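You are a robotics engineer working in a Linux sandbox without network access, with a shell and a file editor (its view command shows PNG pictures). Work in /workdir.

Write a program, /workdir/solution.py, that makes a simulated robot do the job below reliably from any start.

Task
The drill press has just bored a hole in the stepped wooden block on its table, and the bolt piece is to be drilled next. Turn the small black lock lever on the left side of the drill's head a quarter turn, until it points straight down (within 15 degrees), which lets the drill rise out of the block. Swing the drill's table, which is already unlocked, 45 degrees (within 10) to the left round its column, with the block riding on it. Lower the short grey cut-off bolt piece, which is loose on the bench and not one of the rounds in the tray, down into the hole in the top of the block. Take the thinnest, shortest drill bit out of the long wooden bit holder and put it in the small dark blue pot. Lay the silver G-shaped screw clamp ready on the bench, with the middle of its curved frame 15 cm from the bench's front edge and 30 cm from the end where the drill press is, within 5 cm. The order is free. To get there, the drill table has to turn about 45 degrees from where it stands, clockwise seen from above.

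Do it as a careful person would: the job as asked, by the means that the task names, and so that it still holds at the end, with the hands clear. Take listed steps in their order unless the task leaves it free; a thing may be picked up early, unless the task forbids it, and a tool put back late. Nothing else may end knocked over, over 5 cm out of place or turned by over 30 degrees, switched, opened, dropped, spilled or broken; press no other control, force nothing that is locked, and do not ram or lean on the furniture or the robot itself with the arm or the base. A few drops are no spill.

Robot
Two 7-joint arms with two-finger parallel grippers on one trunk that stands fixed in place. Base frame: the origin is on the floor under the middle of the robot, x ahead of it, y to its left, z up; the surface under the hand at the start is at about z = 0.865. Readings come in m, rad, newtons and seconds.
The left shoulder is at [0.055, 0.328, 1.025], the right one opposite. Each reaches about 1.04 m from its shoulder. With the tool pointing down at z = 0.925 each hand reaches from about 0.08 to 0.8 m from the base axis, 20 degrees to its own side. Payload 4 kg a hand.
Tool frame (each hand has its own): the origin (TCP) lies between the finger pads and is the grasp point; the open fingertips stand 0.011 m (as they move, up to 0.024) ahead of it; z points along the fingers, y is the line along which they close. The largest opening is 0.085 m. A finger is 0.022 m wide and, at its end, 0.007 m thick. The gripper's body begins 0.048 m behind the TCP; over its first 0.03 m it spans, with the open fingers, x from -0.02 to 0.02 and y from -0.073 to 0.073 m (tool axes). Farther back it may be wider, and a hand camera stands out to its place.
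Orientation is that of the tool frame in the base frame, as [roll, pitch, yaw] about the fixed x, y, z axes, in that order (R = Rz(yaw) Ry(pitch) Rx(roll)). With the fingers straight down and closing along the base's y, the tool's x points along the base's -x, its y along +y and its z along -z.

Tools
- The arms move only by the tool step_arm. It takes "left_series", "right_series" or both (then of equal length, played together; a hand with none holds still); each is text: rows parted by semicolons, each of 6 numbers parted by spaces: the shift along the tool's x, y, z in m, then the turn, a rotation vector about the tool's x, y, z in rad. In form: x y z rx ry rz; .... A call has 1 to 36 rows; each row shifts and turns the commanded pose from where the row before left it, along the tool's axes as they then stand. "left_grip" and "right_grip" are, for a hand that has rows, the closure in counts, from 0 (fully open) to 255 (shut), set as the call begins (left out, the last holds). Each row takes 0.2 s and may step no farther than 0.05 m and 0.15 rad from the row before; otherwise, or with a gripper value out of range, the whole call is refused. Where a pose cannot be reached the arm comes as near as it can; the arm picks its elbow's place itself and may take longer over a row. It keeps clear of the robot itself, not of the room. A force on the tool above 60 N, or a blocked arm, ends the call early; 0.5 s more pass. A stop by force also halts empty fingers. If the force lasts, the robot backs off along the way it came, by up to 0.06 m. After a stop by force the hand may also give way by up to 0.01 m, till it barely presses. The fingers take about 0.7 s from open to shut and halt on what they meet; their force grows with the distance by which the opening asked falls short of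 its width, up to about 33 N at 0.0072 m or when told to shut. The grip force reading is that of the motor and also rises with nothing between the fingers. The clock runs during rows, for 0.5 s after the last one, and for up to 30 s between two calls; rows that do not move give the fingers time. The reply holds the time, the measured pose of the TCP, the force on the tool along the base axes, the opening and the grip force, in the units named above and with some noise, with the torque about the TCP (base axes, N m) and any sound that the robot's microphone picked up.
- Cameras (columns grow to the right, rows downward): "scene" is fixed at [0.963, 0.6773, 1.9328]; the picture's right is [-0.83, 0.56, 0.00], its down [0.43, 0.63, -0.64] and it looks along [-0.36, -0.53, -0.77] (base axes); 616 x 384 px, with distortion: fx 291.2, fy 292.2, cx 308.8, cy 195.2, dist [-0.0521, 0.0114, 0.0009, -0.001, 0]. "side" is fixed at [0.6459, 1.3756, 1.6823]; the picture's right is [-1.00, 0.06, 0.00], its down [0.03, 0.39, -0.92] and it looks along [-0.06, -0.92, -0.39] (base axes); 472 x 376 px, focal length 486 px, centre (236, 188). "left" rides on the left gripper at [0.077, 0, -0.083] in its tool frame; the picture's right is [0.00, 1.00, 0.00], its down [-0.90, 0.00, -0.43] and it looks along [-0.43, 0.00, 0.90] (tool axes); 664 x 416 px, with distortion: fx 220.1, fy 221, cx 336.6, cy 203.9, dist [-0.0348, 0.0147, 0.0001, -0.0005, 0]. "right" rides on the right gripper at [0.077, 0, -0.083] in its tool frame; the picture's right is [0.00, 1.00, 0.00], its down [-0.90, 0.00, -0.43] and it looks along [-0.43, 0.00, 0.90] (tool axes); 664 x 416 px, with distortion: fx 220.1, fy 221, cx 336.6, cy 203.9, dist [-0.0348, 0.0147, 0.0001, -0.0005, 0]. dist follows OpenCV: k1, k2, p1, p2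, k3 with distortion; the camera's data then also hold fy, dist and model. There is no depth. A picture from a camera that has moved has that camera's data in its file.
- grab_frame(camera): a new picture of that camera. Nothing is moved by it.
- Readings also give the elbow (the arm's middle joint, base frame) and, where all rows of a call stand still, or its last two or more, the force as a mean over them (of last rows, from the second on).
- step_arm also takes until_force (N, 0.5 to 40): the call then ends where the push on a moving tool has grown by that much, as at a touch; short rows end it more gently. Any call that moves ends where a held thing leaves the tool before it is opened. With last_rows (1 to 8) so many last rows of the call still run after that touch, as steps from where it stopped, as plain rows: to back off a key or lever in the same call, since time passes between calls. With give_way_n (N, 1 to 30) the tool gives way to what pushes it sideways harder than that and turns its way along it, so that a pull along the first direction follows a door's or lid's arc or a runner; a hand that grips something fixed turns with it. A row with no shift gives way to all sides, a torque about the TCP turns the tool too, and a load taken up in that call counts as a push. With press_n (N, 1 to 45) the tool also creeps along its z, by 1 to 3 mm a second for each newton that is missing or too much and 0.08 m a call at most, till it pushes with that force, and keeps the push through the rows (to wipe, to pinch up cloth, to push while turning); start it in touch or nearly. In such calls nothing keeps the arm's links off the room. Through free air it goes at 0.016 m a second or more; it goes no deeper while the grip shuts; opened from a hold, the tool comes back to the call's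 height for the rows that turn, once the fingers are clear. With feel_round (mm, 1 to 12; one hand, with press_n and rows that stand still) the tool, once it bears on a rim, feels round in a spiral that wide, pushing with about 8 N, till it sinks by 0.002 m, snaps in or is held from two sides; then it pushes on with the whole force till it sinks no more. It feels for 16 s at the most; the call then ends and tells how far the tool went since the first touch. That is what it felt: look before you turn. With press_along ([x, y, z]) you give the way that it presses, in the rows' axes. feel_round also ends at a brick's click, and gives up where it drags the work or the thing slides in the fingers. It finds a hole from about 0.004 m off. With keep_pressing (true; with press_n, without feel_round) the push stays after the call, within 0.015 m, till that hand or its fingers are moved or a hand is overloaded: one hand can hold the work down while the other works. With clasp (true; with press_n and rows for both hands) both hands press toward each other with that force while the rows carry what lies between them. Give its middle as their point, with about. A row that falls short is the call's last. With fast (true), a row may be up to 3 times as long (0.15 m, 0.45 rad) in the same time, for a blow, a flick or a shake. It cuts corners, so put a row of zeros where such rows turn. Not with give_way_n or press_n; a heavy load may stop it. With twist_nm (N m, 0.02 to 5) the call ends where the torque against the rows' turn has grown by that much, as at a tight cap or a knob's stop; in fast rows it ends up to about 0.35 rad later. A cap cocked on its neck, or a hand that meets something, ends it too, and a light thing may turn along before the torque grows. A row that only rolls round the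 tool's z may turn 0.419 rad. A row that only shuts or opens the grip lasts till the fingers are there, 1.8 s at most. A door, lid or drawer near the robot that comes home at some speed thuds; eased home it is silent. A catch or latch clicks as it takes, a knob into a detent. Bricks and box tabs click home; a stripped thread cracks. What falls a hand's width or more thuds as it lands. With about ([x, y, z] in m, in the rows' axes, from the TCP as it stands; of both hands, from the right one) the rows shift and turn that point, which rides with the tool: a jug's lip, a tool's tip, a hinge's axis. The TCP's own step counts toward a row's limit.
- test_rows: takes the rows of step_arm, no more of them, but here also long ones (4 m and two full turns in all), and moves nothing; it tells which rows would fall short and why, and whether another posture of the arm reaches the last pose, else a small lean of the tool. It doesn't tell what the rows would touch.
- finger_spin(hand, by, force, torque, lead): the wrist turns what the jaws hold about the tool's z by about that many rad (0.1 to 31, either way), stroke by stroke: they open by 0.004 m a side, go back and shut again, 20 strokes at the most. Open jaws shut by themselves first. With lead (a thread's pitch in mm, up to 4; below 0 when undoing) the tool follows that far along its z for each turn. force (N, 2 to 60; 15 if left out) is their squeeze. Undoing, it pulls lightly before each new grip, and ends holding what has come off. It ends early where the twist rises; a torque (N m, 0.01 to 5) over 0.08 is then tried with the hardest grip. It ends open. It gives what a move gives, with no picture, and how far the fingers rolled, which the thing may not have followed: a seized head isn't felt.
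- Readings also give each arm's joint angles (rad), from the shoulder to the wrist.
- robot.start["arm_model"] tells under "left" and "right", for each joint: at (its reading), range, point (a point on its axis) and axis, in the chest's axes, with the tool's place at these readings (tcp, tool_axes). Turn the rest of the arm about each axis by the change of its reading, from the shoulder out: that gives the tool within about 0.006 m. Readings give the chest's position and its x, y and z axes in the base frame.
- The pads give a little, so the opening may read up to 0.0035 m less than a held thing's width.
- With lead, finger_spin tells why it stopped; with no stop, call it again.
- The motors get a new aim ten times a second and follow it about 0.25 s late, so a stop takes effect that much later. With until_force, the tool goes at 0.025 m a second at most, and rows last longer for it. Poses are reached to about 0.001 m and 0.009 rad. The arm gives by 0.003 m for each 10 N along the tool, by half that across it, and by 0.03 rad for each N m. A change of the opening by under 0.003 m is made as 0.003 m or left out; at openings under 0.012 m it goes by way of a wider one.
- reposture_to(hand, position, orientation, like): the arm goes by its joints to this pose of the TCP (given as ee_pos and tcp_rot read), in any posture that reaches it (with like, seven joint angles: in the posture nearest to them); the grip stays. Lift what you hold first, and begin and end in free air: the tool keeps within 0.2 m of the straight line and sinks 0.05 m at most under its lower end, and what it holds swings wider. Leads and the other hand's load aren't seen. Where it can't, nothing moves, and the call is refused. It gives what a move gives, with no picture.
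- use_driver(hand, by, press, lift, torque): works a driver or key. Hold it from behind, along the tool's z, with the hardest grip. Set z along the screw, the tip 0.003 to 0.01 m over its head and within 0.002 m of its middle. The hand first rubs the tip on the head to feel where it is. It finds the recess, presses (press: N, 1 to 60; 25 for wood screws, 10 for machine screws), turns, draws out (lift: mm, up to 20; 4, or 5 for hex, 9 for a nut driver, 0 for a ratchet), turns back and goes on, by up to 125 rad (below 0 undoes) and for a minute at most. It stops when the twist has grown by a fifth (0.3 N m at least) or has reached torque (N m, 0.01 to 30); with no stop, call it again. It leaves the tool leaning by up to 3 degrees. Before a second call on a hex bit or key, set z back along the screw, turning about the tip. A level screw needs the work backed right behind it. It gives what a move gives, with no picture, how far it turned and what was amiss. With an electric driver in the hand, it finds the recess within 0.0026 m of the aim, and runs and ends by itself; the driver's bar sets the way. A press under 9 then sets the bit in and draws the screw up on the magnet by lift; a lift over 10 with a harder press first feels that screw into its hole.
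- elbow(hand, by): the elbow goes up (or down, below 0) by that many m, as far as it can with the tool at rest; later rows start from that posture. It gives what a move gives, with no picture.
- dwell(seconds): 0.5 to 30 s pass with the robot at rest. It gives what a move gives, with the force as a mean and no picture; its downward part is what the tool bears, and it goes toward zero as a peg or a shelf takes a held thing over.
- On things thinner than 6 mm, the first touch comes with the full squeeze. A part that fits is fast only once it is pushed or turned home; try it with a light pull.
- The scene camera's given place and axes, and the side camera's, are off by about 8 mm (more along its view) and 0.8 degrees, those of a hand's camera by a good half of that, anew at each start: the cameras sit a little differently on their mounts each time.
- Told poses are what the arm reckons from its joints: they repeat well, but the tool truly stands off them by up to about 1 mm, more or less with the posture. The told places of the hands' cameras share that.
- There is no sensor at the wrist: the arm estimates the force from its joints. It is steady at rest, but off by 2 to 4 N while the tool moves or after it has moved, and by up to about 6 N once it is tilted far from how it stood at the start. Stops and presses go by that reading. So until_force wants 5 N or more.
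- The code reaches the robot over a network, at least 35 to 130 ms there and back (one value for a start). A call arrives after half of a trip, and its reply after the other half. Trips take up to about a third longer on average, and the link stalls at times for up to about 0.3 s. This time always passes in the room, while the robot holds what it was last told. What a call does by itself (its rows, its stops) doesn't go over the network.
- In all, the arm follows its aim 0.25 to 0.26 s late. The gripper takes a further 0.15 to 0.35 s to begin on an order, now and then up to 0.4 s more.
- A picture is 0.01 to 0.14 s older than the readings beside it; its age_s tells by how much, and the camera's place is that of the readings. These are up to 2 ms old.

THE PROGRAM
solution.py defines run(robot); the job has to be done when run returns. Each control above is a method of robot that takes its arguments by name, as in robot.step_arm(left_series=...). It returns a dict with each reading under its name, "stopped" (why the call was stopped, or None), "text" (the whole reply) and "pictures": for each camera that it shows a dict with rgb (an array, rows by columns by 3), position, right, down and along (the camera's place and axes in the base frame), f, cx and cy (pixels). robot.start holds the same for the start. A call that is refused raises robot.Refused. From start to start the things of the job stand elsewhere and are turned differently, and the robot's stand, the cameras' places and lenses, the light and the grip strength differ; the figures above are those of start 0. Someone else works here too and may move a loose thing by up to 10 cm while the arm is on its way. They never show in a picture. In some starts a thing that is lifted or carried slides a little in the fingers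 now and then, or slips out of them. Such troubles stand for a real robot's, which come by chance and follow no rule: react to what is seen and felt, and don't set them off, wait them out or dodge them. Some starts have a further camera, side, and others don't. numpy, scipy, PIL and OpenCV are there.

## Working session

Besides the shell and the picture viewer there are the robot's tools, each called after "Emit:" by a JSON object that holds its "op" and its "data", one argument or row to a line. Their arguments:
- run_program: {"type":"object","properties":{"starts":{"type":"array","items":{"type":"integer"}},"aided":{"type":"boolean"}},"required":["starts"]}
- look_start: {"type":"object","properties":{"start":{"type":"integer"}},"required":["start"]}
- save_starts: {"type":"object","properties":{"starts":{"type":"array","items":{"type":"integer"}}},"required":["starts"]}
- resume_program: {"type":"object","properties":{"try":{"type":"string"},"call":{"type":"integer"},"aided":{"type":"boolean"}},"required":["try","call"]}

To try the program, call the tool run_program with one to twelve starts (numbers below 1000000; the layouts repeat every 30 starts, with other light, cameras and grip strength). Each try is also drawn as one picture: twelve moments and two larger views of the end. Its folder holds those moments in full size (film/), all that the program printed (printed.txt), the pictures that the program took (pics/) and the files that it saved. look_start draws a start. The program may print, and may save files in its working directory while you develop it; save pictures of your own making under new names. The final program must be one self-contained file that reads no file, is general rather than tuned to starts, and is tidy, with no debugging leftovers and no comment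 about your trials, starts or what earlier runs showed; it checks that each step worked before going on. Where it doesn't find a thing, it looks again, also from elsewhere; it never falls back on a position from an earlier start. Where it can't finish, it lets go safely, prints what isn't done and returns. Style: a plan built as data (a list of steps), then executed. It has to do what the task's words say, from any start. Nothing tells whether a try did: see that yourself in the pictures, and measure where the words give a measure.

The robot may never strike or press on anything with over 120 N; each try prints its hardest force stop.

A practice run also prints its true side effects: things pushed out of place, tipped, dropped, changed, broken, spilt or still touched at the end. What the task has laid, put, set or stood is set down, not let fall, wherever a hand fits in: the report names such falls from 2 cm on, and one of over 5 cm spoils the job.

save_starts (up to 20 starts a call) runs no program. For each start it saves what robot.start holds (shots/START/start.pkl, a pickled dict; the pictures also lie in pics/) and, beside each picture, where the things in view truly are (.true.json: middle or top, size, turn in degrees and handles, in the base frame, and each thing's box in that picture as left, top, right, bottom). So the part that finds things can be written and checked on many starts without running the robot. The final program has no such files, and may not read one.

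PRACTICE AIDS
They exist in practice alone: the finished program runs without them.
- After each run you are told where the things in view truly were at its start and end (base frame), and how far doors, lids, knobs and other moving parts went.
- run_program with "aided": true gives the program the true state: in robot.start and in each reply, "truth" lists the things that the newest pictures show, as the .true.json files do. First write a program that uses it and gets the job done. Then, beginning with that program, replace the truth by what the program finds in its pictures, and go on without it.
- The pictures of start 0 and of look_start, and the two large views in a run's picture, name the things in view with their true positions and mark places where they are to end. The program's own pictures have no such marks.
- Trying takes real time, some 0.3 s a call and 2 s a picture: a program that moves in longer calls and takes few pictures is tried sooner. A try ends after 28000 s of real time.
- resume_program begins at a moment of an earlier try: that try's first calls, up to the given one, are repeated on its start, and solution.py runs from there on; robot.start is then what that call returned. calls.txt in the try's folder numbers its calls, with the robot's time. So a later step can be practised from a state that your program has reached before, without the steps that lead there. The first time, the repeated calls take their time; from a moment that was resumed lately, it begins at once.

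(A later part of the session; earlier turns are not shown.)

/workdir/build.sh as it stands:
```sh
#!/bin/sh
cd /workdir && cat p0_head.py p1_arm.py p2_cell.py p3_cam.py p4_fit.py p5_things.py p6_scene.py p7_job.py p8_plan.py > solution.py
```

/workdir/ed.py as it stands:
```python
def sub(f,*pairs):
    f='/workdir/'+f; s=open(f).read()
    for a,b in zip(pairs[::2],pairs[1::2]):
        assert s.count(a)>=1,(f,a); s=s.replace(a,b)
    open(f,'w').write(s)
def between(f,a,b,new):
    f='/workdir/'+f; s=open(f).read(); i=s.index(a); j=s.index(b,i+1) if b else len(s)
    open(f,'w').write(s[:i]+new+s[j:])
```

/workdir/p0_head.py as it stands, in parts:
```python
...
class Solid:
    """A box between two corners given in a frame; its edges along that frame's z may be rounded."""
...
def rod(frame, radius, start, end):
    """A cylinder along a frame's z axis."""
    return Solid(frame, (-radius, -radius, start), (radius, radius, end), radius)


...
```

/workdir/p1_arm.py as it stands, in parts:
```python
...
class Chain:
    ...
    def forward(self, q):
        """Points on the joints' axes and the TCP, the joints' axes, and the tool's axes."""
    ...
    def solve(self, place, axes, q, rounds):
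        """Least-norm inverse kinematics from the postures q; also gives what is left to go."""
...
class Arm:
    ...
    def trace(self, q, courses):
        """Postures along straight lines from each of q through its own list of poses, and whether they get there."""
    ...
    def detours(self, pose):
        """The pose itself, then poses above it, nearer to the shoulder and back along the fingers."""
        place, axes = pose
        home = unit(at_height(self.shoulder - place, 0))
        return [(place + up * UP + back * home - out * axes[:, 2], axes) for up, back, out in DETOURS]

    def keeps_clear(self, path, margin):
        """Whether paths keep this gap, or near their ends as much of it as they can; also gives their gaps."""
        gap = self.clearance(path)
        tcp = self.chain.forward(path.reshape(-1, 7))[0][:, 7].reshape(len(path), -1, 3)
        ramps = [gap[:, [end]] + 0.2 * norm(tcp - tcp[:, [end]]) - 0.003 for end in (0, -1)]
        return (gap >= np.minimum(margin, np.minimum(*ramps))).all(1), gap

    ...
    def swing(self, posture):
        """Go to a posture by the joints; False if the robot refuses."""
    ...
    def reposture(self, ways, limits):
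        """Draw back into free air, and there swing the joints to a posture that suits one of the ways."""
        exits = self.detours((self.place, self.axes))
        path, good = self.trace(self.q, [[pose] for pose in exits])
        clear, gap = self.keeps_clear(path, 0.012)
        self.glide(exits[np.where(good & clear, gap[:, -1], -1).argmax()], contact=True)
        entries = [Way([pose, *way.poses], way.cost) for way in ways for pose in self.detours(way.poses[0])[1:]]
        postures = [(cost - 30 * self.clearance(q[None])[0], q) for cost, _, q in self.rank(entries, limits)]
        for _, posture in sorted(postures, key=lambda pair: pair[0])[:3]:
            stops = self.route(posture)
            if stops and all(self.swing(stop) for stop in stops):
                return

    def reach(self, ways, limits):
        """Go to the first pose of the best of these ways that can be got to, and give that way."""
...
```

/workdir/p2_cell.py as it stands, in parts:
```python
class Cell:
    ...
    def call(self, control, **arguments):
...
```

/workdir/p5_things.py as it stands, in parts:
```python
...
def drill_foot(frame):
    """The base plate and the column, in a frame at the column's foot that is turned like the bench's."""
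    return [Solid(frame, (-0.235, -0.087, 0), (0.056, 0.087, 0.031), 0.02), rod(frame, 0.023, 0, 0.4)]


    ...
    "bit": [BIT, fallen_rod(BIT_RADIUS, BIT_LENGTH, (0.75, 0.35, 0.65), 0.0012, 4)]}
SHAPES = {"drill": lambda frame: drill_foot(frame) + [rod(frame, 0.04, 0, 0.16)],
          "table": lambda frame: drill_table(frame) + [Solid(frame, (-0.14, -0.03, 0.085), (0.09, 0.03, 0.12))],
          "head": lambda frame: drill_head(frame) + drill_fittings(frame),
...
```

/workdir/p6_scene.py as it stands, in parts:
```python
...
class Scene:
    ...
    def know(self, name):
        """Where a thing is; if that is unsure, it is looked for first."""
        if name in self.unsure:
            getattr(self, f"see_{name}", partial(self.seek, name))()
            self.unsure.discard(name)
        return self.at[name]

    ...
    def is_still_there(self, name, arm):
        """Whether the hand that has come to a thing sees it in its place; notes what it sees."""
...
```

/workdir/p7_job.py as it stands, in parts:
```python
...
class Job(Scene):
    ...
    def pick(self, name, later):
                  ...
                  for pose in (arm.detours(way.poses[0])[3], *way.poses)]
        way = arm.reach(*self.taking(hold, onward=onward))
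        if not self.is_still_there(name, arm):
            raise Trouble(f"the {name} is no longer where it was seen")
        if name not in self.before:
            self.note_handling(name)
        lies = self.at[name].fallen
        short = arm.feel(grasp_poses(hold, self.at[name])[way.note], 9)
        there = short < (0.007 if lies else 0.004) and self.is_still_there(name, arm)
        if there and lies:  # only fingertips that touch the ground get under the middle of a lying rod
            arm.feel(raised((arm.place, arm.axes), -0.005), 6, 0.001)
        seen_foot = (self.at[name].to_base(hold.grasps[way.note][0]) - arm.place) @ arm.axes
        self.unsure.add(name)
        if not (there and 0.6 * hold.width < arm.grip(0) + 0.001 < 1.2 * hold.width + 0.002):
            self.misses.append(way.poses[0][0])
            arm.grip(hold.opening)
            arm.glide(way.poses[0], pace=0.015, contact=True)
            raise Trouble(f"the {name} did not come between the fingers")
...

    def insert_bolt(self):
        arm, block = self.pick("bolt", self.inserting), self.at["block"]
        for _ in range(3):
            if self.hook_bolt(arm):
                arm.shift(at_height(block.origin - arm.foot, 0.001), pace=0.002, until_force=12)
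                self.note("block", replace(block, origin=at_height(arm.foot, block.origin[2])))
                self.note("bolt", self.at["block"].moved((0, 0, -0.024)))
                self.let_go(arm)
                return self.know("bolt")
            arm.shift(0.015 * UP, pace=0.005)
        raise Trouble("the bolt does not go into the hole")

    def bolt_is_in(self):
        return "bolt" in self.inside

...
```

View /workdir/v.png

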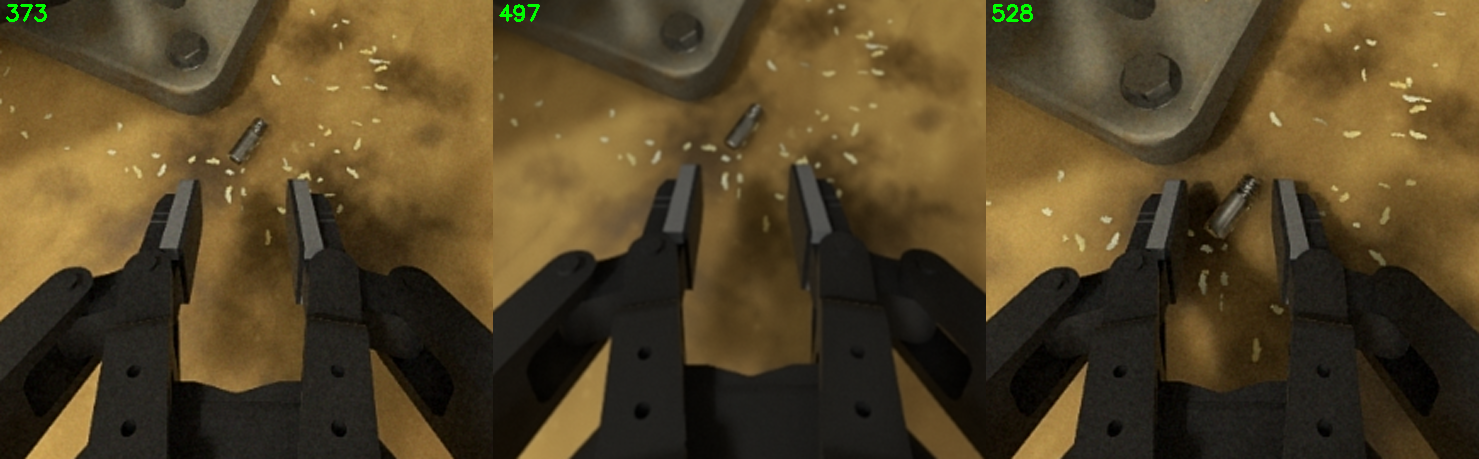

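```bash
cd /workdir && for d in runs/07[13]_*/ runs/06*_*/ runs/05*_*/; do [ -f $d/log.txt ] && awk -v D=$d '/reach [lr] /{r=$0} /FALLEN/{f=NR} /until_force.: 9/{ if (NR-f==1) {match(r,/az [-0-9]+ p [-0-9]+/); s=substr(r,RSTART,RLENGTH); match($0,/stopped in row [0-9]+/); t=RSTART?substr($0,RSTART,RLENGTH):"-"; match($0,/\[[- ]?0\.[^]]*\]/); print D,$1,s,substr($0,RSTART,RLENGTH),t}}' $d/log.txt; done | sed 's/runs.//' | head -70; sed -n '604p' runs/073_start224/log.txt | cut -c100-700
```

```text
073_start224/ [181 az 92 p 97 [ 0.5213 -0.22    0.8902] -
073_start224/ [248 az -69 p 90 [ 0.5188 -0.2364  0.8887] -
073_start224/ [336 az -133 p 97 [ 0.499  -0.3105  0.8895] -
073_start224/ [374 az -66 p 46 [ 0.5173 -0.2476  0.8949] stopped in row 18
073_start224/ [407 az -66 p 46 [ 0.5192 -0.2484  0.8933] stopped in row 18
073_start224/ [440 az -64 p 46 [ 0.5173 -0.249   0.8974] stopped in row 18
073_start224/ [468 az -64 p 46 [ 0.5153 -0.2499  0.896 ] stopped in row 18
073_start224/ [498 az -66 p 46 [ 0.516  -0.2492  0.8954] stopped in row 18
073_start224/ [526 az -66 p 46 [ 0.5175 -0.2493  0.8937] stopped in row 18
073_start224/ [565 az 95 p 97 [ 0.498  -0.1793  0.8897] -
073_start224/ [596 az 96 p 97 [ 0.497  -0.1775  0.8898] -
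073_start224/ [629 az -82 p 97 [ 0.4983 -0.1967  0.8901] -
073_start231/ [191 az -71 p 46 [ 0.6009 -0.1949  0.8907] -
073_start231/ [231 az 99 p 97 [ 0.4927 -0.3082  0.8902] -
073_start231/ [265 az 61 p 97 [ 0.49   -0.1749  0.8892] -
073_start231/ [298 az -141 p 97 [ 0.5167 -0.2168  0.8891] -
073_start234/ [138 az 32 p 46 [ 0.573  -0.2624  0.9242] -
073_start234/ [176 az 29 p 46 [ 0.5724 -0.2624  0.9242] -
073_start234/ [197 az 35 p 46 [ 0.574  -0.2659  0.9242] -
073_start234/ [235 az 26 p 46 [ 0.5713 -0.2639  0.9244] stopped in row 19
073_start234/ [255 az 32 p 46 [ 0.5725 -0.2628  0.9241] -
073_start234/ [295 az 165 p 97 [ 0.4887 -0.234   0.8898] -
073_start234/ [321 az -42 p 97 [ 0.4492 -0.0804  0.8896] -
061_start0/ [109 az -14 p 54 [0.8572 0.255  0.8913] -
061_start0/ [139 az -32 p 46 [0.8449 0.2546 0.8906] -
061_start11/ [107 az -29 p 54 [0.9014 0.2642 0.8912] -
061_start11/ [136 az -13 p 54 [0.8893 0.2387 0.8913] -
061_start11/ [166 az -13 p 54 [0.8888 0.2378 0.8912] -
061_start24/ [101 az -57 p 54 [0.837  0.3941 0.8907] -
061_start24/ [132 az -58 p 54 [0.8342 0.3916 0.8911] -
061_start24/ [164 az -58 p 54 [0.8107 0.3801 0.8907] -
061_start24/ [195 az -53 p 54 [0.8098 0.2514 0.892 ] -
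061_start24/ [250 az -52 p 54 [0.8427 0.1509 0.8907] -
050_start1/ [108 az -163 p 112 [0.8532 0.3409 0.892 ] -
050_start1/ [196 az -51 p 46 [0.8996 0.0021 0.8902] -
050_start1/ [270 az -37 p 60 [ 0.829  -0.0231  0.8915] -
050_start1/ [304 az -39 p 60 [ 0.8286 -0.0248  0.8914] -
050_start1/ [340 az 138 p 112 [ 0.7867 -0.0008  0.8912] -
050_start1/ [385 az 138 p 112 [0.7781 0.0052 0.8915] -
050_start1/ [430 az 137 p 112 [0.7693 0.0105 0.8916] -
050_start1/ [472 az 137 p 112 [0.7579 0.0189 0.8921] -
050_start1/ [507 az 99 p 112 [0.753  0.0151 0.8916] -
050_start14/ [108 az -149 p 112 [0.8197 0.2234 0.8913] -
050_start14/ [139 az -136 p 112 [0.8216 0.2237 0.8909] -
050_start14/ [204 az -137 p 97 [0.7735 0.2909 0.8913] -
050_start14/ [232 az -141 p 97 [0.7733 0.288  0.891 ] -
050_start14/ [260 az -147 p 97 [0.777  0.2815 0.8893] -
050_start14/ [292 az -148 p 97 [0.7707 0.2828 0.8895] -
050_start14/ [323 az -150 p 97 [0.772  0.2768 0.8898] -
050_start14/ [363 az -151 p 97 [0.7627 0.2723 0.8903] -
050_start14/ [401 az -143 p 90 [0.7414 0.2442 0.897 ] stopped in row 18
050_start15/ [106 az -159 p 112 [0.8254 0.4355 0.8933] -
050_start3/ [108 az -55 p 60 [0.8312 0.1319 0.8911] -
050_start3/ [173 az 159 p 112 [0.856  0.1972 0.8919] -
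050_start3/ [207 az 157 p 112 [0.8577 0.1958 0.8914] -
050_start3/ [288 az 156 p 112 [0.8584 0.1973 0.8929] -
055_start0/ [101 az 92 p 56 [0.4434 0.1553 0.891 ] -
055_start1/ [97 az -47 p 46 [0.8985 0.264  0.8902] -
055_start1/ [136 az -43 p 56 [0.8892 0.2223 0.8911] -
055_start1/ [168 az -43 p 56 [0.8844 0.1756 0.8911] -
055_start1/ [208 az -41 p 56 [0.8827 0.1275 0.8911] -
055_start1/ [247 az -45 p 56 [0.8795 0.0891 0.8911] -
055_start1/ [279 az -36 p 56 [0.8768 0.0641 0.8914] -
055_start1/ [315 az -37 p 46 [ 0.8777 -0.0175  0.89  ] -
055_start1/ [462 az -36 p 46 [ 0.8774 -0.0521  0.89  ] -
055_start15/ [106 az 28 p 56 [0.8448 0.2516 0.8932] -
055_start8/ [127 az -62 p 56 [0.8022 0.4208 0.8917] -
055_start8/ [159 az -41 p 56 [0.8003 0.4139 0.8914] -
055_start8/ [222 az -35 p 56 [0.8235 0.5024 0.8915] -
055_start8/ [261 az -39 p 56 [0.818  0.4791 0.8917] -
ed in row 18 (right hand): the force on the tool changed by as much as was asked; the commanded pose now lies on the row's line, as far along as the tool got {'stopped in row 18 (right hand)': "the force on the tool changed by as much as was asked; the commanded pose now lies on the row's line, as far along as the tool got"}
```

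```bash
cd /workdir && cat runs/*/log.txt | grep -E "note bolt|note bit" | grep -oE "true \[[^]]*\] yaw [-0-9.]+ tilt [0-9]+" | sed -E 's/ +/ /g; s/\[ /[/' | awk '{z=$4; sub(/\]/,"",z); if (z>0.895 && z<0.93 && $2+0<1) print}' | sort | uniq -c | grep -v "0.903\]\|0.904\] yaw [-0-9.]* tilt [0-9]$" | head -20; sed -n '/DROPPING/,$p' runs/073_start234/log.txt | grep -E "DROPPING|sightings b|look|TROUBLE" | cut -c1-150 | head -24
```

```text
      1 true [0.44 0.193 0.896] yaw -9.0 tilt 179
     14 true [0.581 -0.26 0.913] yaw 38.0 tilt 0
      1 true [0.673 0.203 0.898] yaw -23.0 tilt 158
      1 true [0.702 0.23 0.897] yaw -4.0 tilt 153
      1 true [0.747 0.071 0.9 ] yaw -11.0 tilt 180
      1 true [0.748 0.084 0.897] yaw -12.0 tilt 154
      1 true [0.783 0.201 0.898] yaw -23.0 tilt 157
      1 true [0.79 -0.08 0.897] yaw -5.0 tilt 155
      1 true [0.79 0.366 0.896] yaw 7.0 tilt 180
      1 true [0.805 -0.084 0.897] yaw 16.0 tilt 155
      1 true [0.812 0.186 0.9 ] yaw 11.0 tilt 179
      1 true [0.818 0.153 0.897] yaw 2.0 tilt 155
      1 true [0.82 -0.101 0.897] yaw -60.0 tilt 153
      1 true [0.821 0.023 0.9 ] yaw -11.0 tilt 180
      1 true [0.823 0.096 0.9 ] yaw -8.0 tilt 179
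      1 true [0.827 -0.087 0.898] yaw 16.0 tilt 158
      1 true [0.83 0.088 0.897] yaw 15.0 tilt 155
      1 true [0.834 0.023 0.897] yaw -98.0 tilt 25
      1 true [0.834 0.088 0.897] yaw -160.0 tilt 155
      1 true [0.834 0.096 0.897] yaw -7.0 tilt 154
[110 253s] DROPPING bolt drill [ 0.5819 -0.2593  0.925 ] []
[114 262s] TROUBLE the bolt slipped out of the fingers
[122 272s] look free_bolt/see_bolt/finds_on_table
[126 276s] look free_bolt/see_bolt/finds_on_table
[126 276s]   sightings bolt n=2 -0.17@[ 0.579 -0.267  0.896]F -0.46@[ 0.586 -0.251  0.896] -0.62@[ 0.573 -0.172  0.896] cpu6.0
[137 310s] look free_bolt/bring_nearer/pick/pick/is_still_there
[140 318s] look free_bolt/bring_nearer/pick/pick/is_still_there
[141 321s] TROUBLE the bolt did not come between the fingers
[147 334s] look free_bolt/see_bolt/finds_on_table
[151 339s] look free_bolt/see_bolt/finds_on_table
[151 339s]   sightings bolt n=2 -0.15@[ 0.578 -0.27   0.896]F -0.55@[ 0.606 -0.132  0.987] -0.60@[ 0.585 -0.207  0.896]F cpu6.0
[158 367s] look free_bolt/bring_nearer/pick/pick/is_still_there
[158 367s] TROUBLE the bolt is no longer where it was seen
[164 381s] look free_bolt/see_bolt/finds_on_table
[168 386s] look free_bolt/see_bolt/finds_on_table
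[168 386s]   sightings bolt n=2 -0.14@[ 0.579 -0.267  0.896]F -0.51@[ 0.602 -0.138  0.987] -0.55@[ 0.571 -0.181  0.896] cpu6.3
[175 414s] look free_bolt/bring_nearer/pick/pick/is_still_there
[178 422s] look free_bolt/bring_nearer/pick/pick/is_still_there
[179 425s] TROUBLE the bolt did not come between the fingers
[185 437s] look free_bolt/see_bolt/finds_on_table
[189 443s] look free_bolt/see_bolt/finds_on_table
[189 443s]   sightings bolt n=2 -0.18@[ 0.578 -0.269  0.896]F -0.37@[ 0.578 -0.233  0.896] -0.49@[ 0.606 -0.131  0.987] cpu6.1
[196 470s] look free_bolt/bring_nearer/pick/pick/is_still_there
[199 477s] look free_bolt/bring_nearer/pick/pick/is_still_there
```

```bash
cd /workdir && cat p3_cam.py; sed -n '1,/^class Kind/p' p4_fit.py
```

```text
# ---------------------------------------------------------------- pictures

class Mount:
    """How a hand camera truly sits (a shift and a turn in its own axes), and how it shows the bench's wood."""

    def __init__(self):
        self.error = np.zeros(6)
        self.wood = None
        self.shots, self.matches = [], []

    def add(self, shot):
        """Keep a shot, and correct the camera's place by the grain that it shares with earlier ones."""
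        if self.wood is None:
            self.wood = wood_tint(shot)
        if len(self.matches) < 40:
            partners = sorted(self.shots, key=lambda old: norm(old.place - shot.place))
            for old in [old for old in partners if norm(old.place - shot.place) > 0.03][:4]:
                pixels = match_on_bench(old, shot)
                if len(pixels[0]) >= 8:
                    self.matches.append((old, shot, *pixels))
            if self.matches and self.matches[-1][1] is shot:
                self.calibrate()
        self.shots.append(shot)

    def calibrate(self):
        def misfit(values):
            self.error, z = values[:6], BENCH_HEIGHT + values[6]
            gaps = [(a.on_level(u, z) - b.on_level(v, z))[:, :2].ravel() for a, b, u, v in self.matches]
            return np.r_[np.arcsinh(np.concatenate(gaps) / 0.001), values / ([0.003] * 3 + [0.005] * 3 + [0.0002])]

        self.error = least_squares(misfit, np.r_[self.error, 0], x_scale=0.001).x[:6]


def layer(compute, kept=12):
    """An image that is derived from a shot; it is kept only for the few shots that were used last."""
    return property(lru_cache(kept)(compute))


class Shot:
    """A hand camera's picture, with the camera's lens and place."""

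    def __init__(self, picture, mount, tool, opening, blockers=()):
        self.pixels = np.array(picture["rgb"], np.uint8)
        self.mount, self.tool, self.opening, self.blockers = mount, tool, opening, blockers
        self.told_place = np.array(picture["position"], float)
        told = np.stack([picture["right"], picture["down"], picture["along"]], 1)
        self.told_axes = Rotation.from_matrix(told).as_matrix()
        self.focal = np.array([picture["f"], picture.get("fy", picture["f"])], float)
        self.centre = np.array([picture["cx"], picture["cy"]], float)
        self.lens = np.array(picture.get("dist", np.zeros(5)), float)

    rgb = property(lambda self: self.pixels.astype(np.float32))
    place = property(lambda self: self.told_place + self.told_axes @ self.mount.error[:3])
    axes = property(lambda self: self.told_axes @ turn(self.mount.error[3:]))

    def distort(self, flat):
        k1, k2, p1, p2, k3 = self.lens
        x, y = flat[..., 0], flat[..., 1]
        r2 = x * x + y * y
        radial = 1 + r2 * (k1 + r2 * (k2 + r2 * k3))
        return np.stack([x * radial + 2 * p1 * x * y + p2 * (r2 + 2 * x * x),
                         y * radial + 2 * p2 * x * y + p1 * (r2 + 2 * y * y)], -1)

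    def project(self, points):
        """Pixels (column, row) of points; far outside the picture for points behind the camera."""
        local = (np.asarray(points, float) - self.place) @ self.axes
        flat = np.where(local[..., 2:] > 0.005, local[..., :2] / np.maximum(local[..., 2:], 0.005), 3.0)
        return self.distort(np.clip(flat, -3, 3)) * self.focal + self.centre

    def rays(self, pixels):
        target = (np.asarray(pixels, float) - self.centre) / self.focal
        flat = target
        for _ in range(8):
            flat = np.clip(flat + target - self.distort(flat), -3, 3)
        return unit(np.concatenate([flat, np.ones_like(flat[..., :1])], -1)) @ self.axes.T

    def on_level(self, pixels, z):
        """Where the rays through these pixels meet the level z."""
        rays = self.rays(pixels)
        return self.place + rays * ((z - self.place[2]) / np.minimum(rays[..., 2:], -1e-3))

    def from_tool(self, points):
        return self.tool[0] + np.asarray(points, float) @ self.tool[1].T

    @partial(layer, kept=40)
    def free(self):
        """1 where the hand's own parts and the other arm leave the view free, else 0."""
        half, tip = self.opening / 2, fingertip_reach(self.opening)
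        parts = [corners((-0.0115, 0.0115), (half - 0.0005, half + 0.008), (tip + 0.001, tip - 0.04)),
                 corners((-0.01, 0.01), (half + 0.004, half + 0.015), (tip - 0.005, tip - 0.045)),
                 np.vstack([corners((-0.02, 0.02), (half, half + 0.03), (tip - 0.042,)),
                            corners((-0.02, 0.024), (0.004 + 0.3 * half, 0.078), (-0.066,))]),
                 corners((-0.03, 0.04), (0, 0.03), (-0.068, -0.075))]
        mask = np.ones(self.pixels.shape[:2], np.float32)
        for part, side in product(parts, (1, -1)):
            pixels = self.project(self.from_tool(part * [1, side, 1]))
            cv2.fillConvexPoly(mask, cv2.convexHull(np.round(pixels).astype(np.int32)), 0)
        for centre, radius in self.blockers:
            if (centre - self.place) @ self.axes[:, 2] > radius + 0.01:
                pixels = self.project(centre + radius * unit(corners(*[(-2, -1, 1, 2)] * 3)))
                cv2.fillConvexPoly(mask, cv2.convexHull(np.round(pixels).astype(np.int32)), 0)
        return cv2.erode(mask, np.ones((3, 3)), borderValue=0)

    @layer
    def light(self):
        """Logarithm of the brightness."""
        return np.log(self.rgb.mean(2) + 8)

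    @layer
    def tint(self):
        """Logarithms of red to green and of green to blue, less those of the bench's wood."""
        colour = np.log(cv2.GaussianBlur(self.rgb, (0, 0), 0.6) + 4)
        return colour[..., :2] - colour[..., 1:] - self.mount.wood

    @layer
    def grey(self):
        """0 for the colour of the bench's wood, near 1 for things without colour, more for blue."""
        return -self.tint.sum(2) / (0.75 * self.mount.wood.sum())

    steel = layer(lambda self: np.clip((self.grey - 0.2) / 0.5, 0, 1))
    blue = layer(lambda self: np.clip((self.grey - 1.25) / 0.3, 0, 1))
    red = layer(lambda self: np.clip((self.tint[..., 0] - 0.04) / 0.08, 0, 1) * (self.light > 3.3))

    @layer
    def wood(self):
        """How much a pixel looks like the bare bench, from 0 to 1."""
        off = np.hypot(self.tint[..., 0] / 0.16, np.minimum(self.tint[..., 1], 0) / 0.24)
        return np.exp(-off ** 4) * np.clip((self.light - 3.3) / 0.5, 0, 1)

    @layer
    def bright_wood(self):
        """Like wood, but without the bench's shaded sides."""
        usual = np.median(self.light[self.wood > 0.9]) if self.wood.max() > 0.9 else 0.0
        return self.wood * np.clip((self.light - usual + 0.8) / 0.3, 0, 1).astype(np.float32)

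    def darker(self, pixels, step):
        """How much darker a spot or line, narrower than so many pixels, is than its surroundings, from 0 to 1."""
        window = cv2.getStructuringElement(cv2.MORPH_ELLIPSE, (pixels, pixels))
        light = cv2.GaussianBlur(self.light, (0, 0), 0.4 + pixels / 45)
        return np.clip(cv2.morphologyEx(light, cv2.MORPH_BLACKHAT, window) / step, 0, 1)

    dark_spots = layer(lambda self: self.darker(27, 0.9))
    dark_lines = layer(lambda self: self.darker(9, 0.4))

    @partial(layer, kept=40)
    def odd(self):
        """How much a pixel stands out from its surroundings, in brightness or by lack of colour, from 0 to 1."""
        open_view = np.where(self.free[..., None] > 0, self.pixels, cv2.medianBlur(self.pixels, 151))
        change = np.log((self.rgb + 6) / (cv2.medianBlur(open_view, 41) + np.float32(6)))
        return np.clip(1.7 * np.abs(change.mean(2)) + 3 * np.maximum(change[..., 2] - change[..., 0], 0) - 0.4, 0, 1)

    metal = layer(lambda self: self.steel * self.odd)

    @layer
    def edges(self):
        """Products xx, xy, yy of the slopes of brightness and tint."""
        layers = cv2.GaussianBlur(np.dstack([self.light, 0.8 * self.tint * np.clip(self.light - 3, 0, 1)[..., None]]),
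                                  (0, 0), 0.7)
        x, y = (cv2.Scharr(layers, -1, *order, scale=1 / 32) for order in ((1, 0), (0, 1)))
        return np.dstack([(x * x).sum(2), (x * y).sum(2), (y * y).sum(2)])

    def sample(self, image, points):
        """The image's values where these points show, and whether they are in view."""
        pixels = self.project(points).astype(np.float32)
        shape, count = pixels.shape[:-1], pixels.size // 2
        pixels = np.resize(pixels, (count // 1024 + 1, 1024, 2))
        values, seen = (cv2.remap(source, pixels, None, cv2.INTER_LINEAR) for source in (image, self.free))
        return (values.reshape(-1, *image.shape[2:])[:count].reshape(shape + image.shape[2:]),
                (seen.ravel()[:count] > 0.99).reshape(shape))


class Retake(Shot):
    """A shot from where an earlier one was taken. Only what has changed since counts as odd."""

    def __init__(self, shot, earlier):
        vars(self).update(vars(shot), earlier=earlier)

    @layer
    def odd(self):
        new, old = (cv2.GaussianBlur(shot.light, (0, 0), 0.8) for shot in (self, self.earlier))
        warp = cv2.findTransformECC(new, old, np.eye(2, 3, dtype=np.float32), cv2.MOTION_AFFINE,
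                                    (cv2.TERM_CRITERIA_COUNT, 30, 0), self.free.astype(np.uint8), 5)[1]
        old = cv2.warpAffine(old, warp, new.shape[::-1], flags=cv2.INTER_LINEAR | cv2.WARP_INVERSE_MAP)
        old += np.median(new - old)
        change = np.maximum(new - cv2.dilate(old, None), cv2.erode(old, None) - new)
        return np.clip(cv2.morphologyEx(change, cv2.MORPH_CLOSE, np.ones((5, 5))) / 0.12 - 0.3, 0, 1)


def wood_tint(shot):
    """The most common tint among the bright, warm pixels of a picture of the bench."""
    colour = np.log(cv2.GaussianBlur(shot.rgb, (0, 0), 1.5) + 4)
    tint = (colour[..., :2] - colour[..., 1:])[(shot.free > 0) & (colour[..., 0] > 4.2)]
    warm = tint[tint.sum(1) > 0.5]
    if len(warm) < 2000:
        raise Trouble("a hand's camera shows no wooden bench")
    return np.median(warm, 0).astype(np.float32)


def match_on_bench(first, second):
    """Pixel pairs at which two shots show the same spot of the bench's grain."""
    spacing, z = 0.0015, BENCH_HEIGHT
    middle = (first.place + second.place) / 2
    points = lattice(middle - (0.3, 0.5, 0), middle + (0.55, 0.5, 0), spacing, z)
    images, usable = [], np.ones(points.shape[:2], bool)
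    for shot in (first, second):
        light, seen = shot.sample(shot.light, points)
        detail = cv2.GaussianBlur(light, (0, 0), 1.3) - cv2.GaussianBlur(light, (0, 0), 7)
        images.append(np.clip(128 + 900 * detail, 0, 255).astype(np.uint8))
        steep = (shot.place[2] - z) / norm(points - shot.place) > 0.5
        bare = shot.sample(shot.wood, points)[0] > 0.3
        usable &= cv2.blur((seen & steep & bare).astype(np.float32), (45, 45)) > 0.96
    spots = cv2.goodFeaturesToTrack(images[0], 150, 0.01, 14, mask=usable.astype(np.uint8), blockSize=15)
    if spots is None:
        return np.zeros((0, 2)), np.zeros((0, 2))
    moved = cv2.calcOpticalFlowPyrLK(*images, spots, None, winSize=(29, 29), maxLevel=2)[0]
    spots, moved = spots[:, 0], moved[:, 0]
    patches = [[cv2.getRectSubPix(image, (29, 29), spot) for spot in at] for image, at in zip(images, (spots, moved))]
    alike = np.array([cv2.matchTemplate(a, b, cv2.TM_CCOEFF_NORMED)[0, 0] for a, b in zip(*patches)]) > 0.7
    return tuple(shot.project(points[0, 0] + spacing * np.c_[at[alike, ::-1], np.zeros(alike.sum())])
                 for shot, at in ((first, spots), (second, moved)))


# ---------------------------------------------------------------- finding shapes in pictures
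#
# A pattern tells how a thing looks. It is a list of (layer, weight, points): the points, given in the
# thing's frame, show where that layer of a Shot is 1 if the weight is positive, and 0 if it is negative.

def evidence(shots, name, points):
    """From 1 where all the shots show this layer at these points to -1 where none does; near shots count more."""
    total, weights = 0.0, 0.0
    for shot in shots:
        values, seen = shot.sample(getattr(shot, name), points)
        weight = seen * np.minimum(0.16 / ((points - shot.place) ** 2).sum(-1), 2)
        total, weights = total + weight * (2 * values - 1), weights + weight
    return total / np.maximum(weights, 0.5)


def search(shots, pattern, middle, reach, spacing, yaws=(0.0,), count=1):
    """The best places for a pattern within reach (in x and y) of the middle, as pairs of score and frame."""
    half = int(max(norm(points[:, :2]).max() for _, _, points in pattern) / spacing) + 2
    margin = np.array(reach) + half * spacing
    ground = lattice(middle[:2] - margin, middle[:2] + margin, spacing, middle[2])
    whole = sum(abs(weight) for _, weight, _ in pattern)
    levels = {}
    for name, weight, points in pattern:
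        for z in set(points[:, 2]):
            levels.setdefault((name, z), []).append((weight / whole / len(points), points[points[:, 2] == z]))
    images = {(name, z): evidence(shots, name, ground + z * UP).astype(np.float32) for name, z in levels}
    ground, best, best_yaw = ground[half:-half, half:-half], -np.inf, 0.0
    for yaw in yaws:
        score = 0.0
        for level, parts in levels.items():
            kernel = np.zeros((2 * half + 1, 2 * half + 1), np.float32)
            for weight, points in parts:
                cells = np.round(points @ about_up(yaw).T / spacing).astype(int) + half
                np.add.at(kernel, (cells[:, 0], cells[:, 1]), weight)
            score = score + cv2.filter2D(images[level], -1, kernel)[half:-half, half:-half]
        best, best_yaw = np.maximum(score, best), np.where(score > best, yaw, best_yaw)
    peaks = np.argwhere(best == ndimage.maximum_filter(best, int(0.03 / spacing)))
    peaks = map(tuple, peaks[np.argsort(-best[tuple(peaks.T)])[:count]])
    return [(float(best[at]), Frame(ground[at].copy(), float(best_yaw[at]))) for at in peaks]


def visible_edges(shot, solids, screens=()):
    """Points on the solids' edges that nothing hides from this shot, and the normals of those edges in it."""
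    points, directions = (np.vstack(part) for part in zip(*(solid.outline(shot.place) for solid in solids)))
    sight = points[:, None] + unit(shot.place - points)[:, None] * np.geomspace(0.003, 0.3, 24)[:, None]
    hidden = norm(sight - points[:, None]) < norm(shot.place - points)[:, None]
    hidden &= np.min([solid.distance(sight) for solid in (*solids, *screens)], 0) < -0.001
    shown = ~hidden.any(1) & shot.sample(shot.light, points)[1]
    along = shot.project(points[shown] + 1e-4 * directions[shown]) - shot.project(points[shown])
    return points[shown], unit(along[:, ::-1] * [1, -1] + 1e-9)


def edge_strength(shot, points, normals):
    """How clearly an edge with these normals runs through each of the points, from 0 to 1."""
    products = shot.sample(shot.edges, points)[0]
    x, y = normals.T
    slope = np.sqrt(np.maximum((products * np.c_[x * x - y * y, 4 * x * y, y * y - x * x]).sum(-1), 0))
    return slope / (slope + 0.08)


def climb(score, spread, rounds=10, count=120):
    """The change, of about this spread in each part, that scores best, and its score."""
    random, best, spread = np.random.default_rng(0), np.zeros(len(spread)), np.array(spread, float)
    for done in range(rounds):
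        trials = best + spread * random.normal(size=(count * (1 if done else 4), len(spread)))
        trials[0] = best
        values = score(trials)
        elite = trials[np.argsort(-values)[:8]]
        best, spread = elite[0], 0.3 * spread + 0.6 * np.sqrt(((elite - elite[0]) ** 2).mean(0))
    return best, float(values.max())


def fit(shots, frame, spread, solids=(), pattern=(), screens=()):
    """Shift and turn a frame till the edges of the solids on it, and its pattern, match the shots.

    The spread tells how far off x, y, z and yaw may be. Gives the score, 1 at most, and the new frame.
    """
    views = [(shot, *visible_edges(shot, solids, screens)) for shot in shots] if solids else []
    whole = sum(abs(weight) for _, weight, _ in pattern) + bool(solids)

    def score(changes):
        turns = np.swapaxes(turn(np.radians(changes[:, 3:]) * UP), 1, 2)

        def carry(points):
            return (points - frame.origin) @ turns + frame.origin + changes[:, None, :3]

        total = np.zeros(len(changes))
        for shot, points, normals in views:
            total += edge_strength(shot, carry(points), normals).sum(1) / max(sum(len(view[1]) for view in views), 10)
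        for name, weight, points in pattern:
            total += weight * evidence(shots, name, carry(frame.to_base(points))).mean(1)
        return total / whole

    change, value = climb(score, spread)
    return value, replace(frame, origin=frame.origin + change[:3], yaw=frame.yaw + change[3])


def sharpness(shots, solids, screens=()):
    """How well the edges of solids show in the shots, from 0 to 1."""
    strengths = [edge_strength(shot, *visible_edges(shot, solids, screens)) for shot in shots]
    return float(np.concatenate(strengths).sum() / max(sum(map(len, strengths)), 10))


def silhouette(shots, solid):
    """How well a rod stands out in the shots while nothing close round it does, 1 at most."""
    radius, half = solid.rounding, (solid.high[2] - solid.low[2]) / 2
    middle, axis = solid.middle, solid.frame.axes[:, 2]
    total, weights = 0.0, 1e-6
    for shot in shots:
        sight, distance = unit(middle - shot.place), norm(middle - shot.place)
        side = unit(np.cross(axis, sight) + 1e-9)
        plane = np.array([np.cross(sight, side), side, sight])
        reach = half * abs(axis @ plane[0]) + radius * abs(axis @ sight)
        x, y = np.array([reach, radius]) + 0.001 + 2.5 * distance / shot.focal[0]
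        body = corners(np.linspace(-0.8, 0.8, 9) * reach, (-0.4 * radius, 0.4 * radius), (0,))
        inside, body_seen = shot.sample(shot.odd, middle + body @ plane)
        around, seen = shot.sample(shot.odd, middle + border(x, y, 0, 0.001) @ plane)
        weight = body_seen.all() * seen.mean() / distance ** 2
        total, weights = total + weight * (inside.mean() - 2 * (seen * around ** 2).mean()), weights + weight
    return total / weights


def presence(shots, solid):
    """How much anything stands out in the shots along the axis of a rod, or close beside it, from 0 to 1."""
    shots = sorted(shots, key=lambda shot: norm(shot.place - solid.middle))[:20]
    lines = corners((0,), (-0.002, 0, 0.002), np.linspace(solid.low[2], solid.high[2], 12))
    return float(evidence(shots, "odd", solid.frame.to_base(lines)).reshape(3, -1).mean(1).max() + 1) / 2


def likeness(shot, pattern, frame):
    """How well those parts of a pattern match that are in view, from -1 to 1."""
    total, in_view = 0.0, 0.0
    for name, weight, points in pattern:
        values, seen = shot.sample(getattr(shot, name), frame.to_base(points))
        total, in_view = total + weight * ((2 * values - 1) * seen).mean(), in_view + abs(weight) * seen.mean()
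    return total / max(in_view, 0.25 * sum(abs(weight) for _, weight, _ in pattern))


def best_first(scored):
    return sorted(scored, key=lambda pair: -pair[0])


@dataclass
class Kind:
```

```bash
cd /workdir && for d in runs/07[123]_*/ runs/06*_*/; do [ -f $d/log.txt ] && awk -v D=$d '/reach [lr] /{match($0,/p [-0-9]+ cost/); p=substr($0,RSTART,RLENGTH-5); k=0} /look .*is_still_there/{k++} /likeness/{l=$4} /recheck FAILED/{print D,$1,p,"look",k,l,"FAILED"} /note b[oi].*FALLEN.*err/{ if (k>0 && prev ~ /recheck ok/) {match($0,/err \[[^]]*\]/); print D,$1,$4,p,"look",k,l,substr($0,RSTART,RLENGTH)}} {prev=$0}' $d/log.txt; done | sed 's/runs.//' | head -90
```

```text
073_start224/ [180 bolt p 97 look 1 0.90 err [0.3 1.5]
073_start224/ [183 p 97 look 2 0.59 FAILED
073_start224/ [247 bolt p 90 look 1 0.94 err [0.9 0. ]
073_start224/ [250 bolt p 90 look 2 0.73 err [ 1.1 -0.5]
073_start224/ [335 bolt p 97 look 1 0.94 err [-0.6 -0.9]
073_start224/ [338 bolt p 97 look 2 0.72 err [0.6 0.4]
073_start224/ [373 bolt p 46 look 1 0.96 err [ 0.6 -0.7]
073_start224/ [406 bolt p 46 look 1 0.94 err [ 1.  -0.2]
073_start224/ [439 bolt p 46 look 1 0.94 err [ 0.2 -1.5]
073_start224/ [467 bolt p 46 look 1 0.95 err [-0.1 -1.3]
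073_start224/ [497 bolt p 46 look 1 0.94 err [ 0.4 -1.4]
073_start224/ [525 bolt p 46 look 1 0.94 err [ 1.  -0.1]
073_start224/ [528 bolt p 46 look 2 0.66 err [0.7 0.5]
073_start224/ [564 bolt p 97 look 1 0.99 err [0.2 0.5]
073_start224/ [567 p 97 look 2 0.58 FAILED
073_start224/ [595 bolt p 97 look 1 0.99 err [-0.1  1.3]
073_start224/ [598 p 97 look 2 0.63 FAILED
073_start224/ [628 bolt p 97 look 1 0.97 err [ 1.1 -0.2]
073_start224/ [631 bolt p 97 look 2 0.78 err [0.8 0. ]
073_start231/ [153 bolt p 60 look 1 0.91 err [-0.6 -1. ]
073_start231/ [156 p 60 look 2 0.30 FAILED
073_start231/ [190 bolt p 46 look 1 0.99 err [ 1.2 -0.9]
073_start231/ [193 bolt p 46 look 2 0.85 err [ 0.9 -1.2]
073_start231/ [230 bolt p 97 look 1 0.96 err [0.7 1.9]
073_start231/ [233 bolt p 97 look 2 0.84 err [0.9 0.1]
073_start231/ [264 bolt p 97 look 1 0.99 err [0.2 1. ]
073_start231/ [267 bolt p 97 look 2 0.78 err [ 0.1 -0. ]
073_start231/ [297 bolt p 97 look 1 0.99 err [-0.1 -1.3]
073_start231/ [300 bolt p 97 look 2 0.73 err [ 0.8 -0.3]
073_start234/ [137 bolt p 46 look 1 0.68 err [ 1.1 -1.5]
073_start234/ [140 p 46 look 2 0.57 FAILED
073_start234/ [158 p 46 look 1 0.62 FAILED
073_start234/ [175 bolt p 46 look 1 0.67 err [ 0.9 -1.6]
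073_start234/ [178 p 46 look 2 0.50 FAILED
073_start234/ [196 bolt p 46 look 1 0.70 err [ 1.2 -1.2]
073_start234/ [199 p 46 look 2 0.62 FAILED
073_start234/ [219 p 46 look 1 0.63 FAILED
073_start234/ [234 bolt p 46 look 1 0.67 err [ 1.6 -1.6]
073_start234/ [237 p 46 look 2 0.52 FAILED
073_start234/ [254 bolt p 46 look 1 0.66 err [ 0.7 -2.1]
073_start234/ [257 bolt p 46 look 2 0.70 err [ 2.8 10. ]
073_start234/ [294 bolt p 97 look 1 0.94 err [ 1.1 -0.9]
073_start234/ [297 bolt p 97 look 2 0.88 err [1.5 0.2]
073_start234/ [320 bolt p 97 look 1 0.98 err [1.1 0.1]
073_start234/ [323 bolt p 97 look 2 0.82 err [-2.7  3.9]
061_start0/ [108 bit p 54 look 1 0.98 err [ 0.  -0.3]
061_start0/ [111 bit p 54 look 2 0.90 err [ 0.9 -2.4]
061_start0/ [138 bit p 46 look 1 0.96 err [-0.9  0.4]
061_start0/ [141 bit p 46 look 2 0.95 err [-1.3  0.5]
061_start11/ [106 bit p 54 look 1 0.97 err [-0.3 -2.4]
061_start11/ [109 bit p 54 look 2 0.87 err [-0.3 -4.2]
061_start11/ [135 bit p 54 look 1 0.95 err [-1.3 -0.5]
061_start11/ [138 bit p 54 look 2 0.96 err [-2.7 -0.1]
061_start11/ [165 bit p 54 look 1 0.96 err [-1.1  0.2]
061_start11/ [168 bit p 54 look 2 0.95 err [-1.7 -0.2]
061_start24/ [100 bit p 54 look 1 1.00 err [-1.7 -0.9]
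061_start24/ [103 bit p 54 look 2 0.98 err [-1.7 -2. ]
061_start24/ [131 bit p 54 look 1 0.99 err [-1.4 -0.4]
061_start24/ [134 bit p 54 look 2 1.00 err [-0.5 -1.9]
061_start24/ [163 bit p 54 look 1 0.99 err [-1.4 -0.3]
061_start24/ [166 bit p 54 look 2 1.00 err [-0.7 -1.7]
061_start24/ [194 bit p 54 look 1 0.98 err [-1.6 -0.2]
061_start24/ [197 bit p 54 look 2 0.99 err [-2.  -0.1]
061_start24/ [249 bit p 54 look 1 0.92 err [ 0. -1.]
061_start24/ [252 bit p 54 look 2 0.95 err [-0.5 -0.6]
```

```bash
cd /workdir && python3 - <<'EOF'
from ed import sub
sub('p7_job.py','''        there = short < (0.007 if lies else 0.004) and self.is_still_there(name, arm)
''','''        there = short < 0.007 if lies else short < 0.004 and self.is_still_there(name, arm)
''')
sub('p7_job.py','''    def insert_bolt(self):
        arm, block =''','''    def insert_bolt(self):
        self.know("bolt")
        if self.bolt_is_in():
            return
        arm, block =''')
sub('p1_arm.py','''            if stops and all(self.swing(stop) for stop in stops):
                return
''','''            if stops and all(self.swing(stop) for stop in stops):
                return
        self.cell.call("elbow", hand=self.hand, by=0.1)  # an elbow that lies toward the mast leaves no room to move
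''')
sub('p5_things.py','''SHAPES = {"drill": lambda frame: drill_foot(frame) + [rod(frame, 0.04, 0, 0.16)],
''','''SHAPES = {"drill": lambda frame: [Solid(frame, (-0.235, -0.087, 0), (0.056, 0.087, 0.034)), rod(frame, 0.04, 0, 0.16),
                                  rod(frame, 0.023, 0, 0.4)],
''')
EOF
cat >> t57.py <<'EOF'
    j.cell.room=room
    pts=a.chain.forward(a.q)[0][0]; print('elbow',pts[3])
    q=a.q.copy()
    for it in range(4):
        z0=a.chain.forward(q)[0][0,3,2]
        for _ in range(200):
            c=q+np.random.normal(size=(30,7))*0.03; c,l=a.chain.solve(np.tile(a.place,(30,1)),np.tile(a.axes,(30,1,1)),c,6)
            z=a.chain.forward(c)[0][:,3,2]; q=c[z.argmax()]
            if z.max()>z0+0.1: break
        j.cell.reading['right_joint angles']=q
        exits=a.detours((a.place,a.axes)); path,good=a.trace(a.q,[[p] for p in exits]); clear,gap=a.keeps_clear(path,0.012)
        print(q.round(2),a.chain.forward(q)[0][0,3],good&clear,(gap[:,-1]*1000).round())
EOF
python3 t57.py | tail -5; grep -h -A12 "reach . .* p -\?0 cost" runs/*/log.txt | grep -c hook_bolt
```

```text
elbow [0.1396 0.0755 1.1058]
[-1.84 -1.11 -1.94  1.37  0.58  0.85 -1.76] [0.1489 0.0388 1.2076] [ True  True False  True False  True] [ 39.  28.  -0. -45. -74.  -8.]
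[-2.22 -0.82 -2.83  1.39  1.33  1.3  -2.16] [ 0.2341 -0.0734  1.3097] [ True  True False  True  True  True] [48. 33. -0. 70. 79. 82.]
[-2.33 -0.81 -3.01  1.39  1.43  1.4  -2.18] [ 0.2555 -0.0962  1.3154] [False False False False False False] [48. 32. -0. 82. 79. 98.]
[-2.33 -0.81 -3.01  1.39  1.43  1.4  -2.18] [ 0.2555 -0.0963  1.3154] [False False False False False False] [48. 32. -0. 82. 79. 98.]
0
```

```bash
cd /workdir && grep -H "reach . 24 ways .* p -\?[07] cost" runs/*/log.txt | sed -E 's/runs.//; s/.log.txt//; s/ +/ /g' | cut -c1-120 | tail -30; sed -n '/^\[33[3-9]\|^\[34[0-2]/p' runs/073_start224/log.txt | grep -E "HELD|step|repo" | cut -c1-170
```

```text
042_start13:[205 435s] reach r 24 ways az -45 p 7 cost 0.0 q [-0. 0.6 -0.9 1.3 -2. -1.5 1.4] cpu0.3
042_start13:[217 470s] reach r 24 ways az -45 p 7 cost 0.0 q [ 0. 0.6 -0.9 1.3 -2. -1.5 1.4] cpu0.3
042_start13:[229 505s] reach r 24 ways az -45 p 7 cost 0.0 q [ 0. 0.6 -0.8 1.3 -2. -1.5 1.4] cpu0.4
042_start13:[241 540s] reach r 24 ways az -45 p 7 cost 0.0 q [ 0. 0.6 -0.8 1.3 -2. -1.5 1.4] cpu0.4
042_start13:[253 575s] reach r 24 ways az -45 p 7 cost 0.0 q [ 0. 0.6 -0.8 1.3 -2. -1.4 1.4] cpu0.4
042_start13:[265 610s] reach r 24 ways az -45 p 7 cost 0.0 q [ 0. 0.6 -0.8 1.3 -2. -1.4 1.4] cpu0.3
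042_start13:[277 645s] reach r 24 ways az -45 p 7 cost 0.0 q [ 0.1 0.6 -0.8 1.3 -2. -1.4 1.4] cpu0.4
042_start13:[285 662s] reach r 24 ways az -45 p 7 cost 0.0 q [ 0.1 0.6 -0.7 1.3 -2. -1.4 1.4] cpu0.4
042_start13:[296 695s] reach r 24 ways az -45 p 7 cost 0.0 q [ 0.1 0.6 -0.7 1.3 -2.1 -1.4 1.5] cpu0.3
043_start16:[142 315s] reach r 24 ways az -45 p 7 cost 0.0 q [ 0.9 0.8 0.5 0.9 0.3 1.4 -1.3] cpu0.5
043_start16:[176 387s] reach r 24 ways az -45 p 7 cost 0.0 q [ 0.5 0.8 -0.4 0.9 1. 1.6 -1.6] cpu1.1
043_start17:[54 114s] reach r 24 ways az -85 p -0 cost 0.0 q [-2.3 -1. -1.9 1. 0.7 1.4 0.1] cpu3.4
044_start20:[54 105s] reach l 24 ways az -85 p -0 cost 0.0 q [-0. 1.3 -1.8 1.2 0.7 0.4 -0.9] cpu1.9
044_start21:[54 99s] reach l 24 ways az -85 p -0 cost 0.0 q [-0. 1.2 -1.7 1.2 0.4 0.4 -0.7] cpu1.8
044_start23:[54 104s] reach l 24 ways az -85 p -0 cost 0.0 q [ 0.2 1.3 -1.8 0.9 0.7 0.4 -0.9] cpu1.5
045_start25:[54 109s] reach l 24 ways az -85 p -0 cost 0.0 q [ 0.2 1.2 -1.5 0.9 0.2 0.4 -0.6] cpu2.3
045_start26:[54 114s] reach l 24 ways az -86 p -0 cost 0.0 q [ 0.2 1.2 -1.6 0.9 0.3 0.4 -0.6] cpu2.6
045_start27:[54 109s] reach l 24 ways az -85 p -0 cost 0.0 q [ 0.2 1.3 -1.8 0.9 0.8 0.5 -0.9] cpu2.5
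045_start28:[54 109s] reach l 24 ways az -85 p -0 cost 0.0 q [-0. 1.3 -1.8 1.2 0.7 0.4 -0.9] cpu2.6
046_start10:[52 102s] reach l 24 ways az -85 p -0 cost 0.0 q [ 2.6 -0.9 1.7 1.5 -0.7 0.7 0.1] cpu1.2
047_start1:[54 120s] reach l 24 ways az -85 p -0 cost 0.0 q [ 0.2 1.2 -1.5 0.8 0.1 0.5 -0.4] cpu2.1
047_start3:[151 322s] reach r 24 ways az -45 p 7 cost 0.0 q [ 1. 0.6 0.9 1.3 0.1 1. -1.1] cpu1.3
047_start7:[54 114s] reach l 24 ways az -85 p -0 cost 0.0 q [-0. 1.2 -1.8 1.2 0.6 0.4 -0.8] cpu1.9
049_start101:[54 116s] reach l 24 ways az -73 p -0 cost 0.5 q [ 0.1 1. -1.3 1.1 -0.1 0.1 -0.5] cpu1.8
073_start224:[54 125s] reach l 24 ways az -85 p -0 cost 0.0 q [-0. 1.3 -1.8 1.2 0.7 0.4 -1. ] cpu2.1
073_start224:[264 613s] reach r 24 ways az 105 p -0 cost 0.0 q [ 2. -1.6 1.8 1.2 0. 1.8 1.8] cpu7.9
073_start224:[637 1462s] reach r 24 ways az -45 p 7 cost 0.0 q [ 0.5 0.5 0.1 1.3 0.7 1.2 -1.5] cpu1.5
073_start231:[54 122s] reach l 24 ways az -85 p -0 cost 0.0 q [-0. 1.2 -1.6 1.2 0.3 0.4 -0.6] cpu2.8
073_start231:[306 647s] reach r 24 ways az -45 p 7 cost 0.0 q [ 0.7 0.5 0.3 1.3 0.5 1.1 -1.4] cpu1.7
073_start234:[328 783s] reach r 24 ways az -45 p 7 cost 0.0 q [-2.1 -0.9 -1.8 1. -0.3 1.3 -0.9] cpu0.4
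[333 772s] step r [ 0.4943 -0.3157  0.9595] F [ 0.1 -0.8  1.6] w 0.0316 f0   
[336 777s] step r [ 0.499  -0.3105  0.8895] F [-0.8  0.   0.5] w 0.0316 f0 {'until_force': 9}  
[339 780s] step r [ 0.4995 -0.3109  0.8893] F [0.2 0.1 1.8] w 0.0316 f0 {'until_force': 6} stopped in row 6 (right hand): the force on the tool changed by as much as was 
[340 781s] step r [ 0.4995 -0.3106  0.8901] F [-1.6  0.5  3.4] w 0.0093 f31 {'right_grip': 255}  
[341 783s]   HELD bolt [-6. -0. 21.] vs foot [-10. -11.  -1.] tilt 90 yaw -43.0 w 0.0093 T 
[341 783s] step r [ 0.4992 -0.3108  0.9342] F [-0.9 -1.6 -1.1] w 0.0093 f31   
[342 786s]   HELD bolt [-49.  14. 112.] vs foot [  3.  13. -94.] tilt 90 yaw 168.0 w 0.0000 T 
[342 786s] step r [ 0.5131 -0.2905  0.9892] F [-0.8  0.1  1.7] w 0.0000 f26  stopped in row 6 (right hand): the held thing left the tool; the commanded pose is now the me
```

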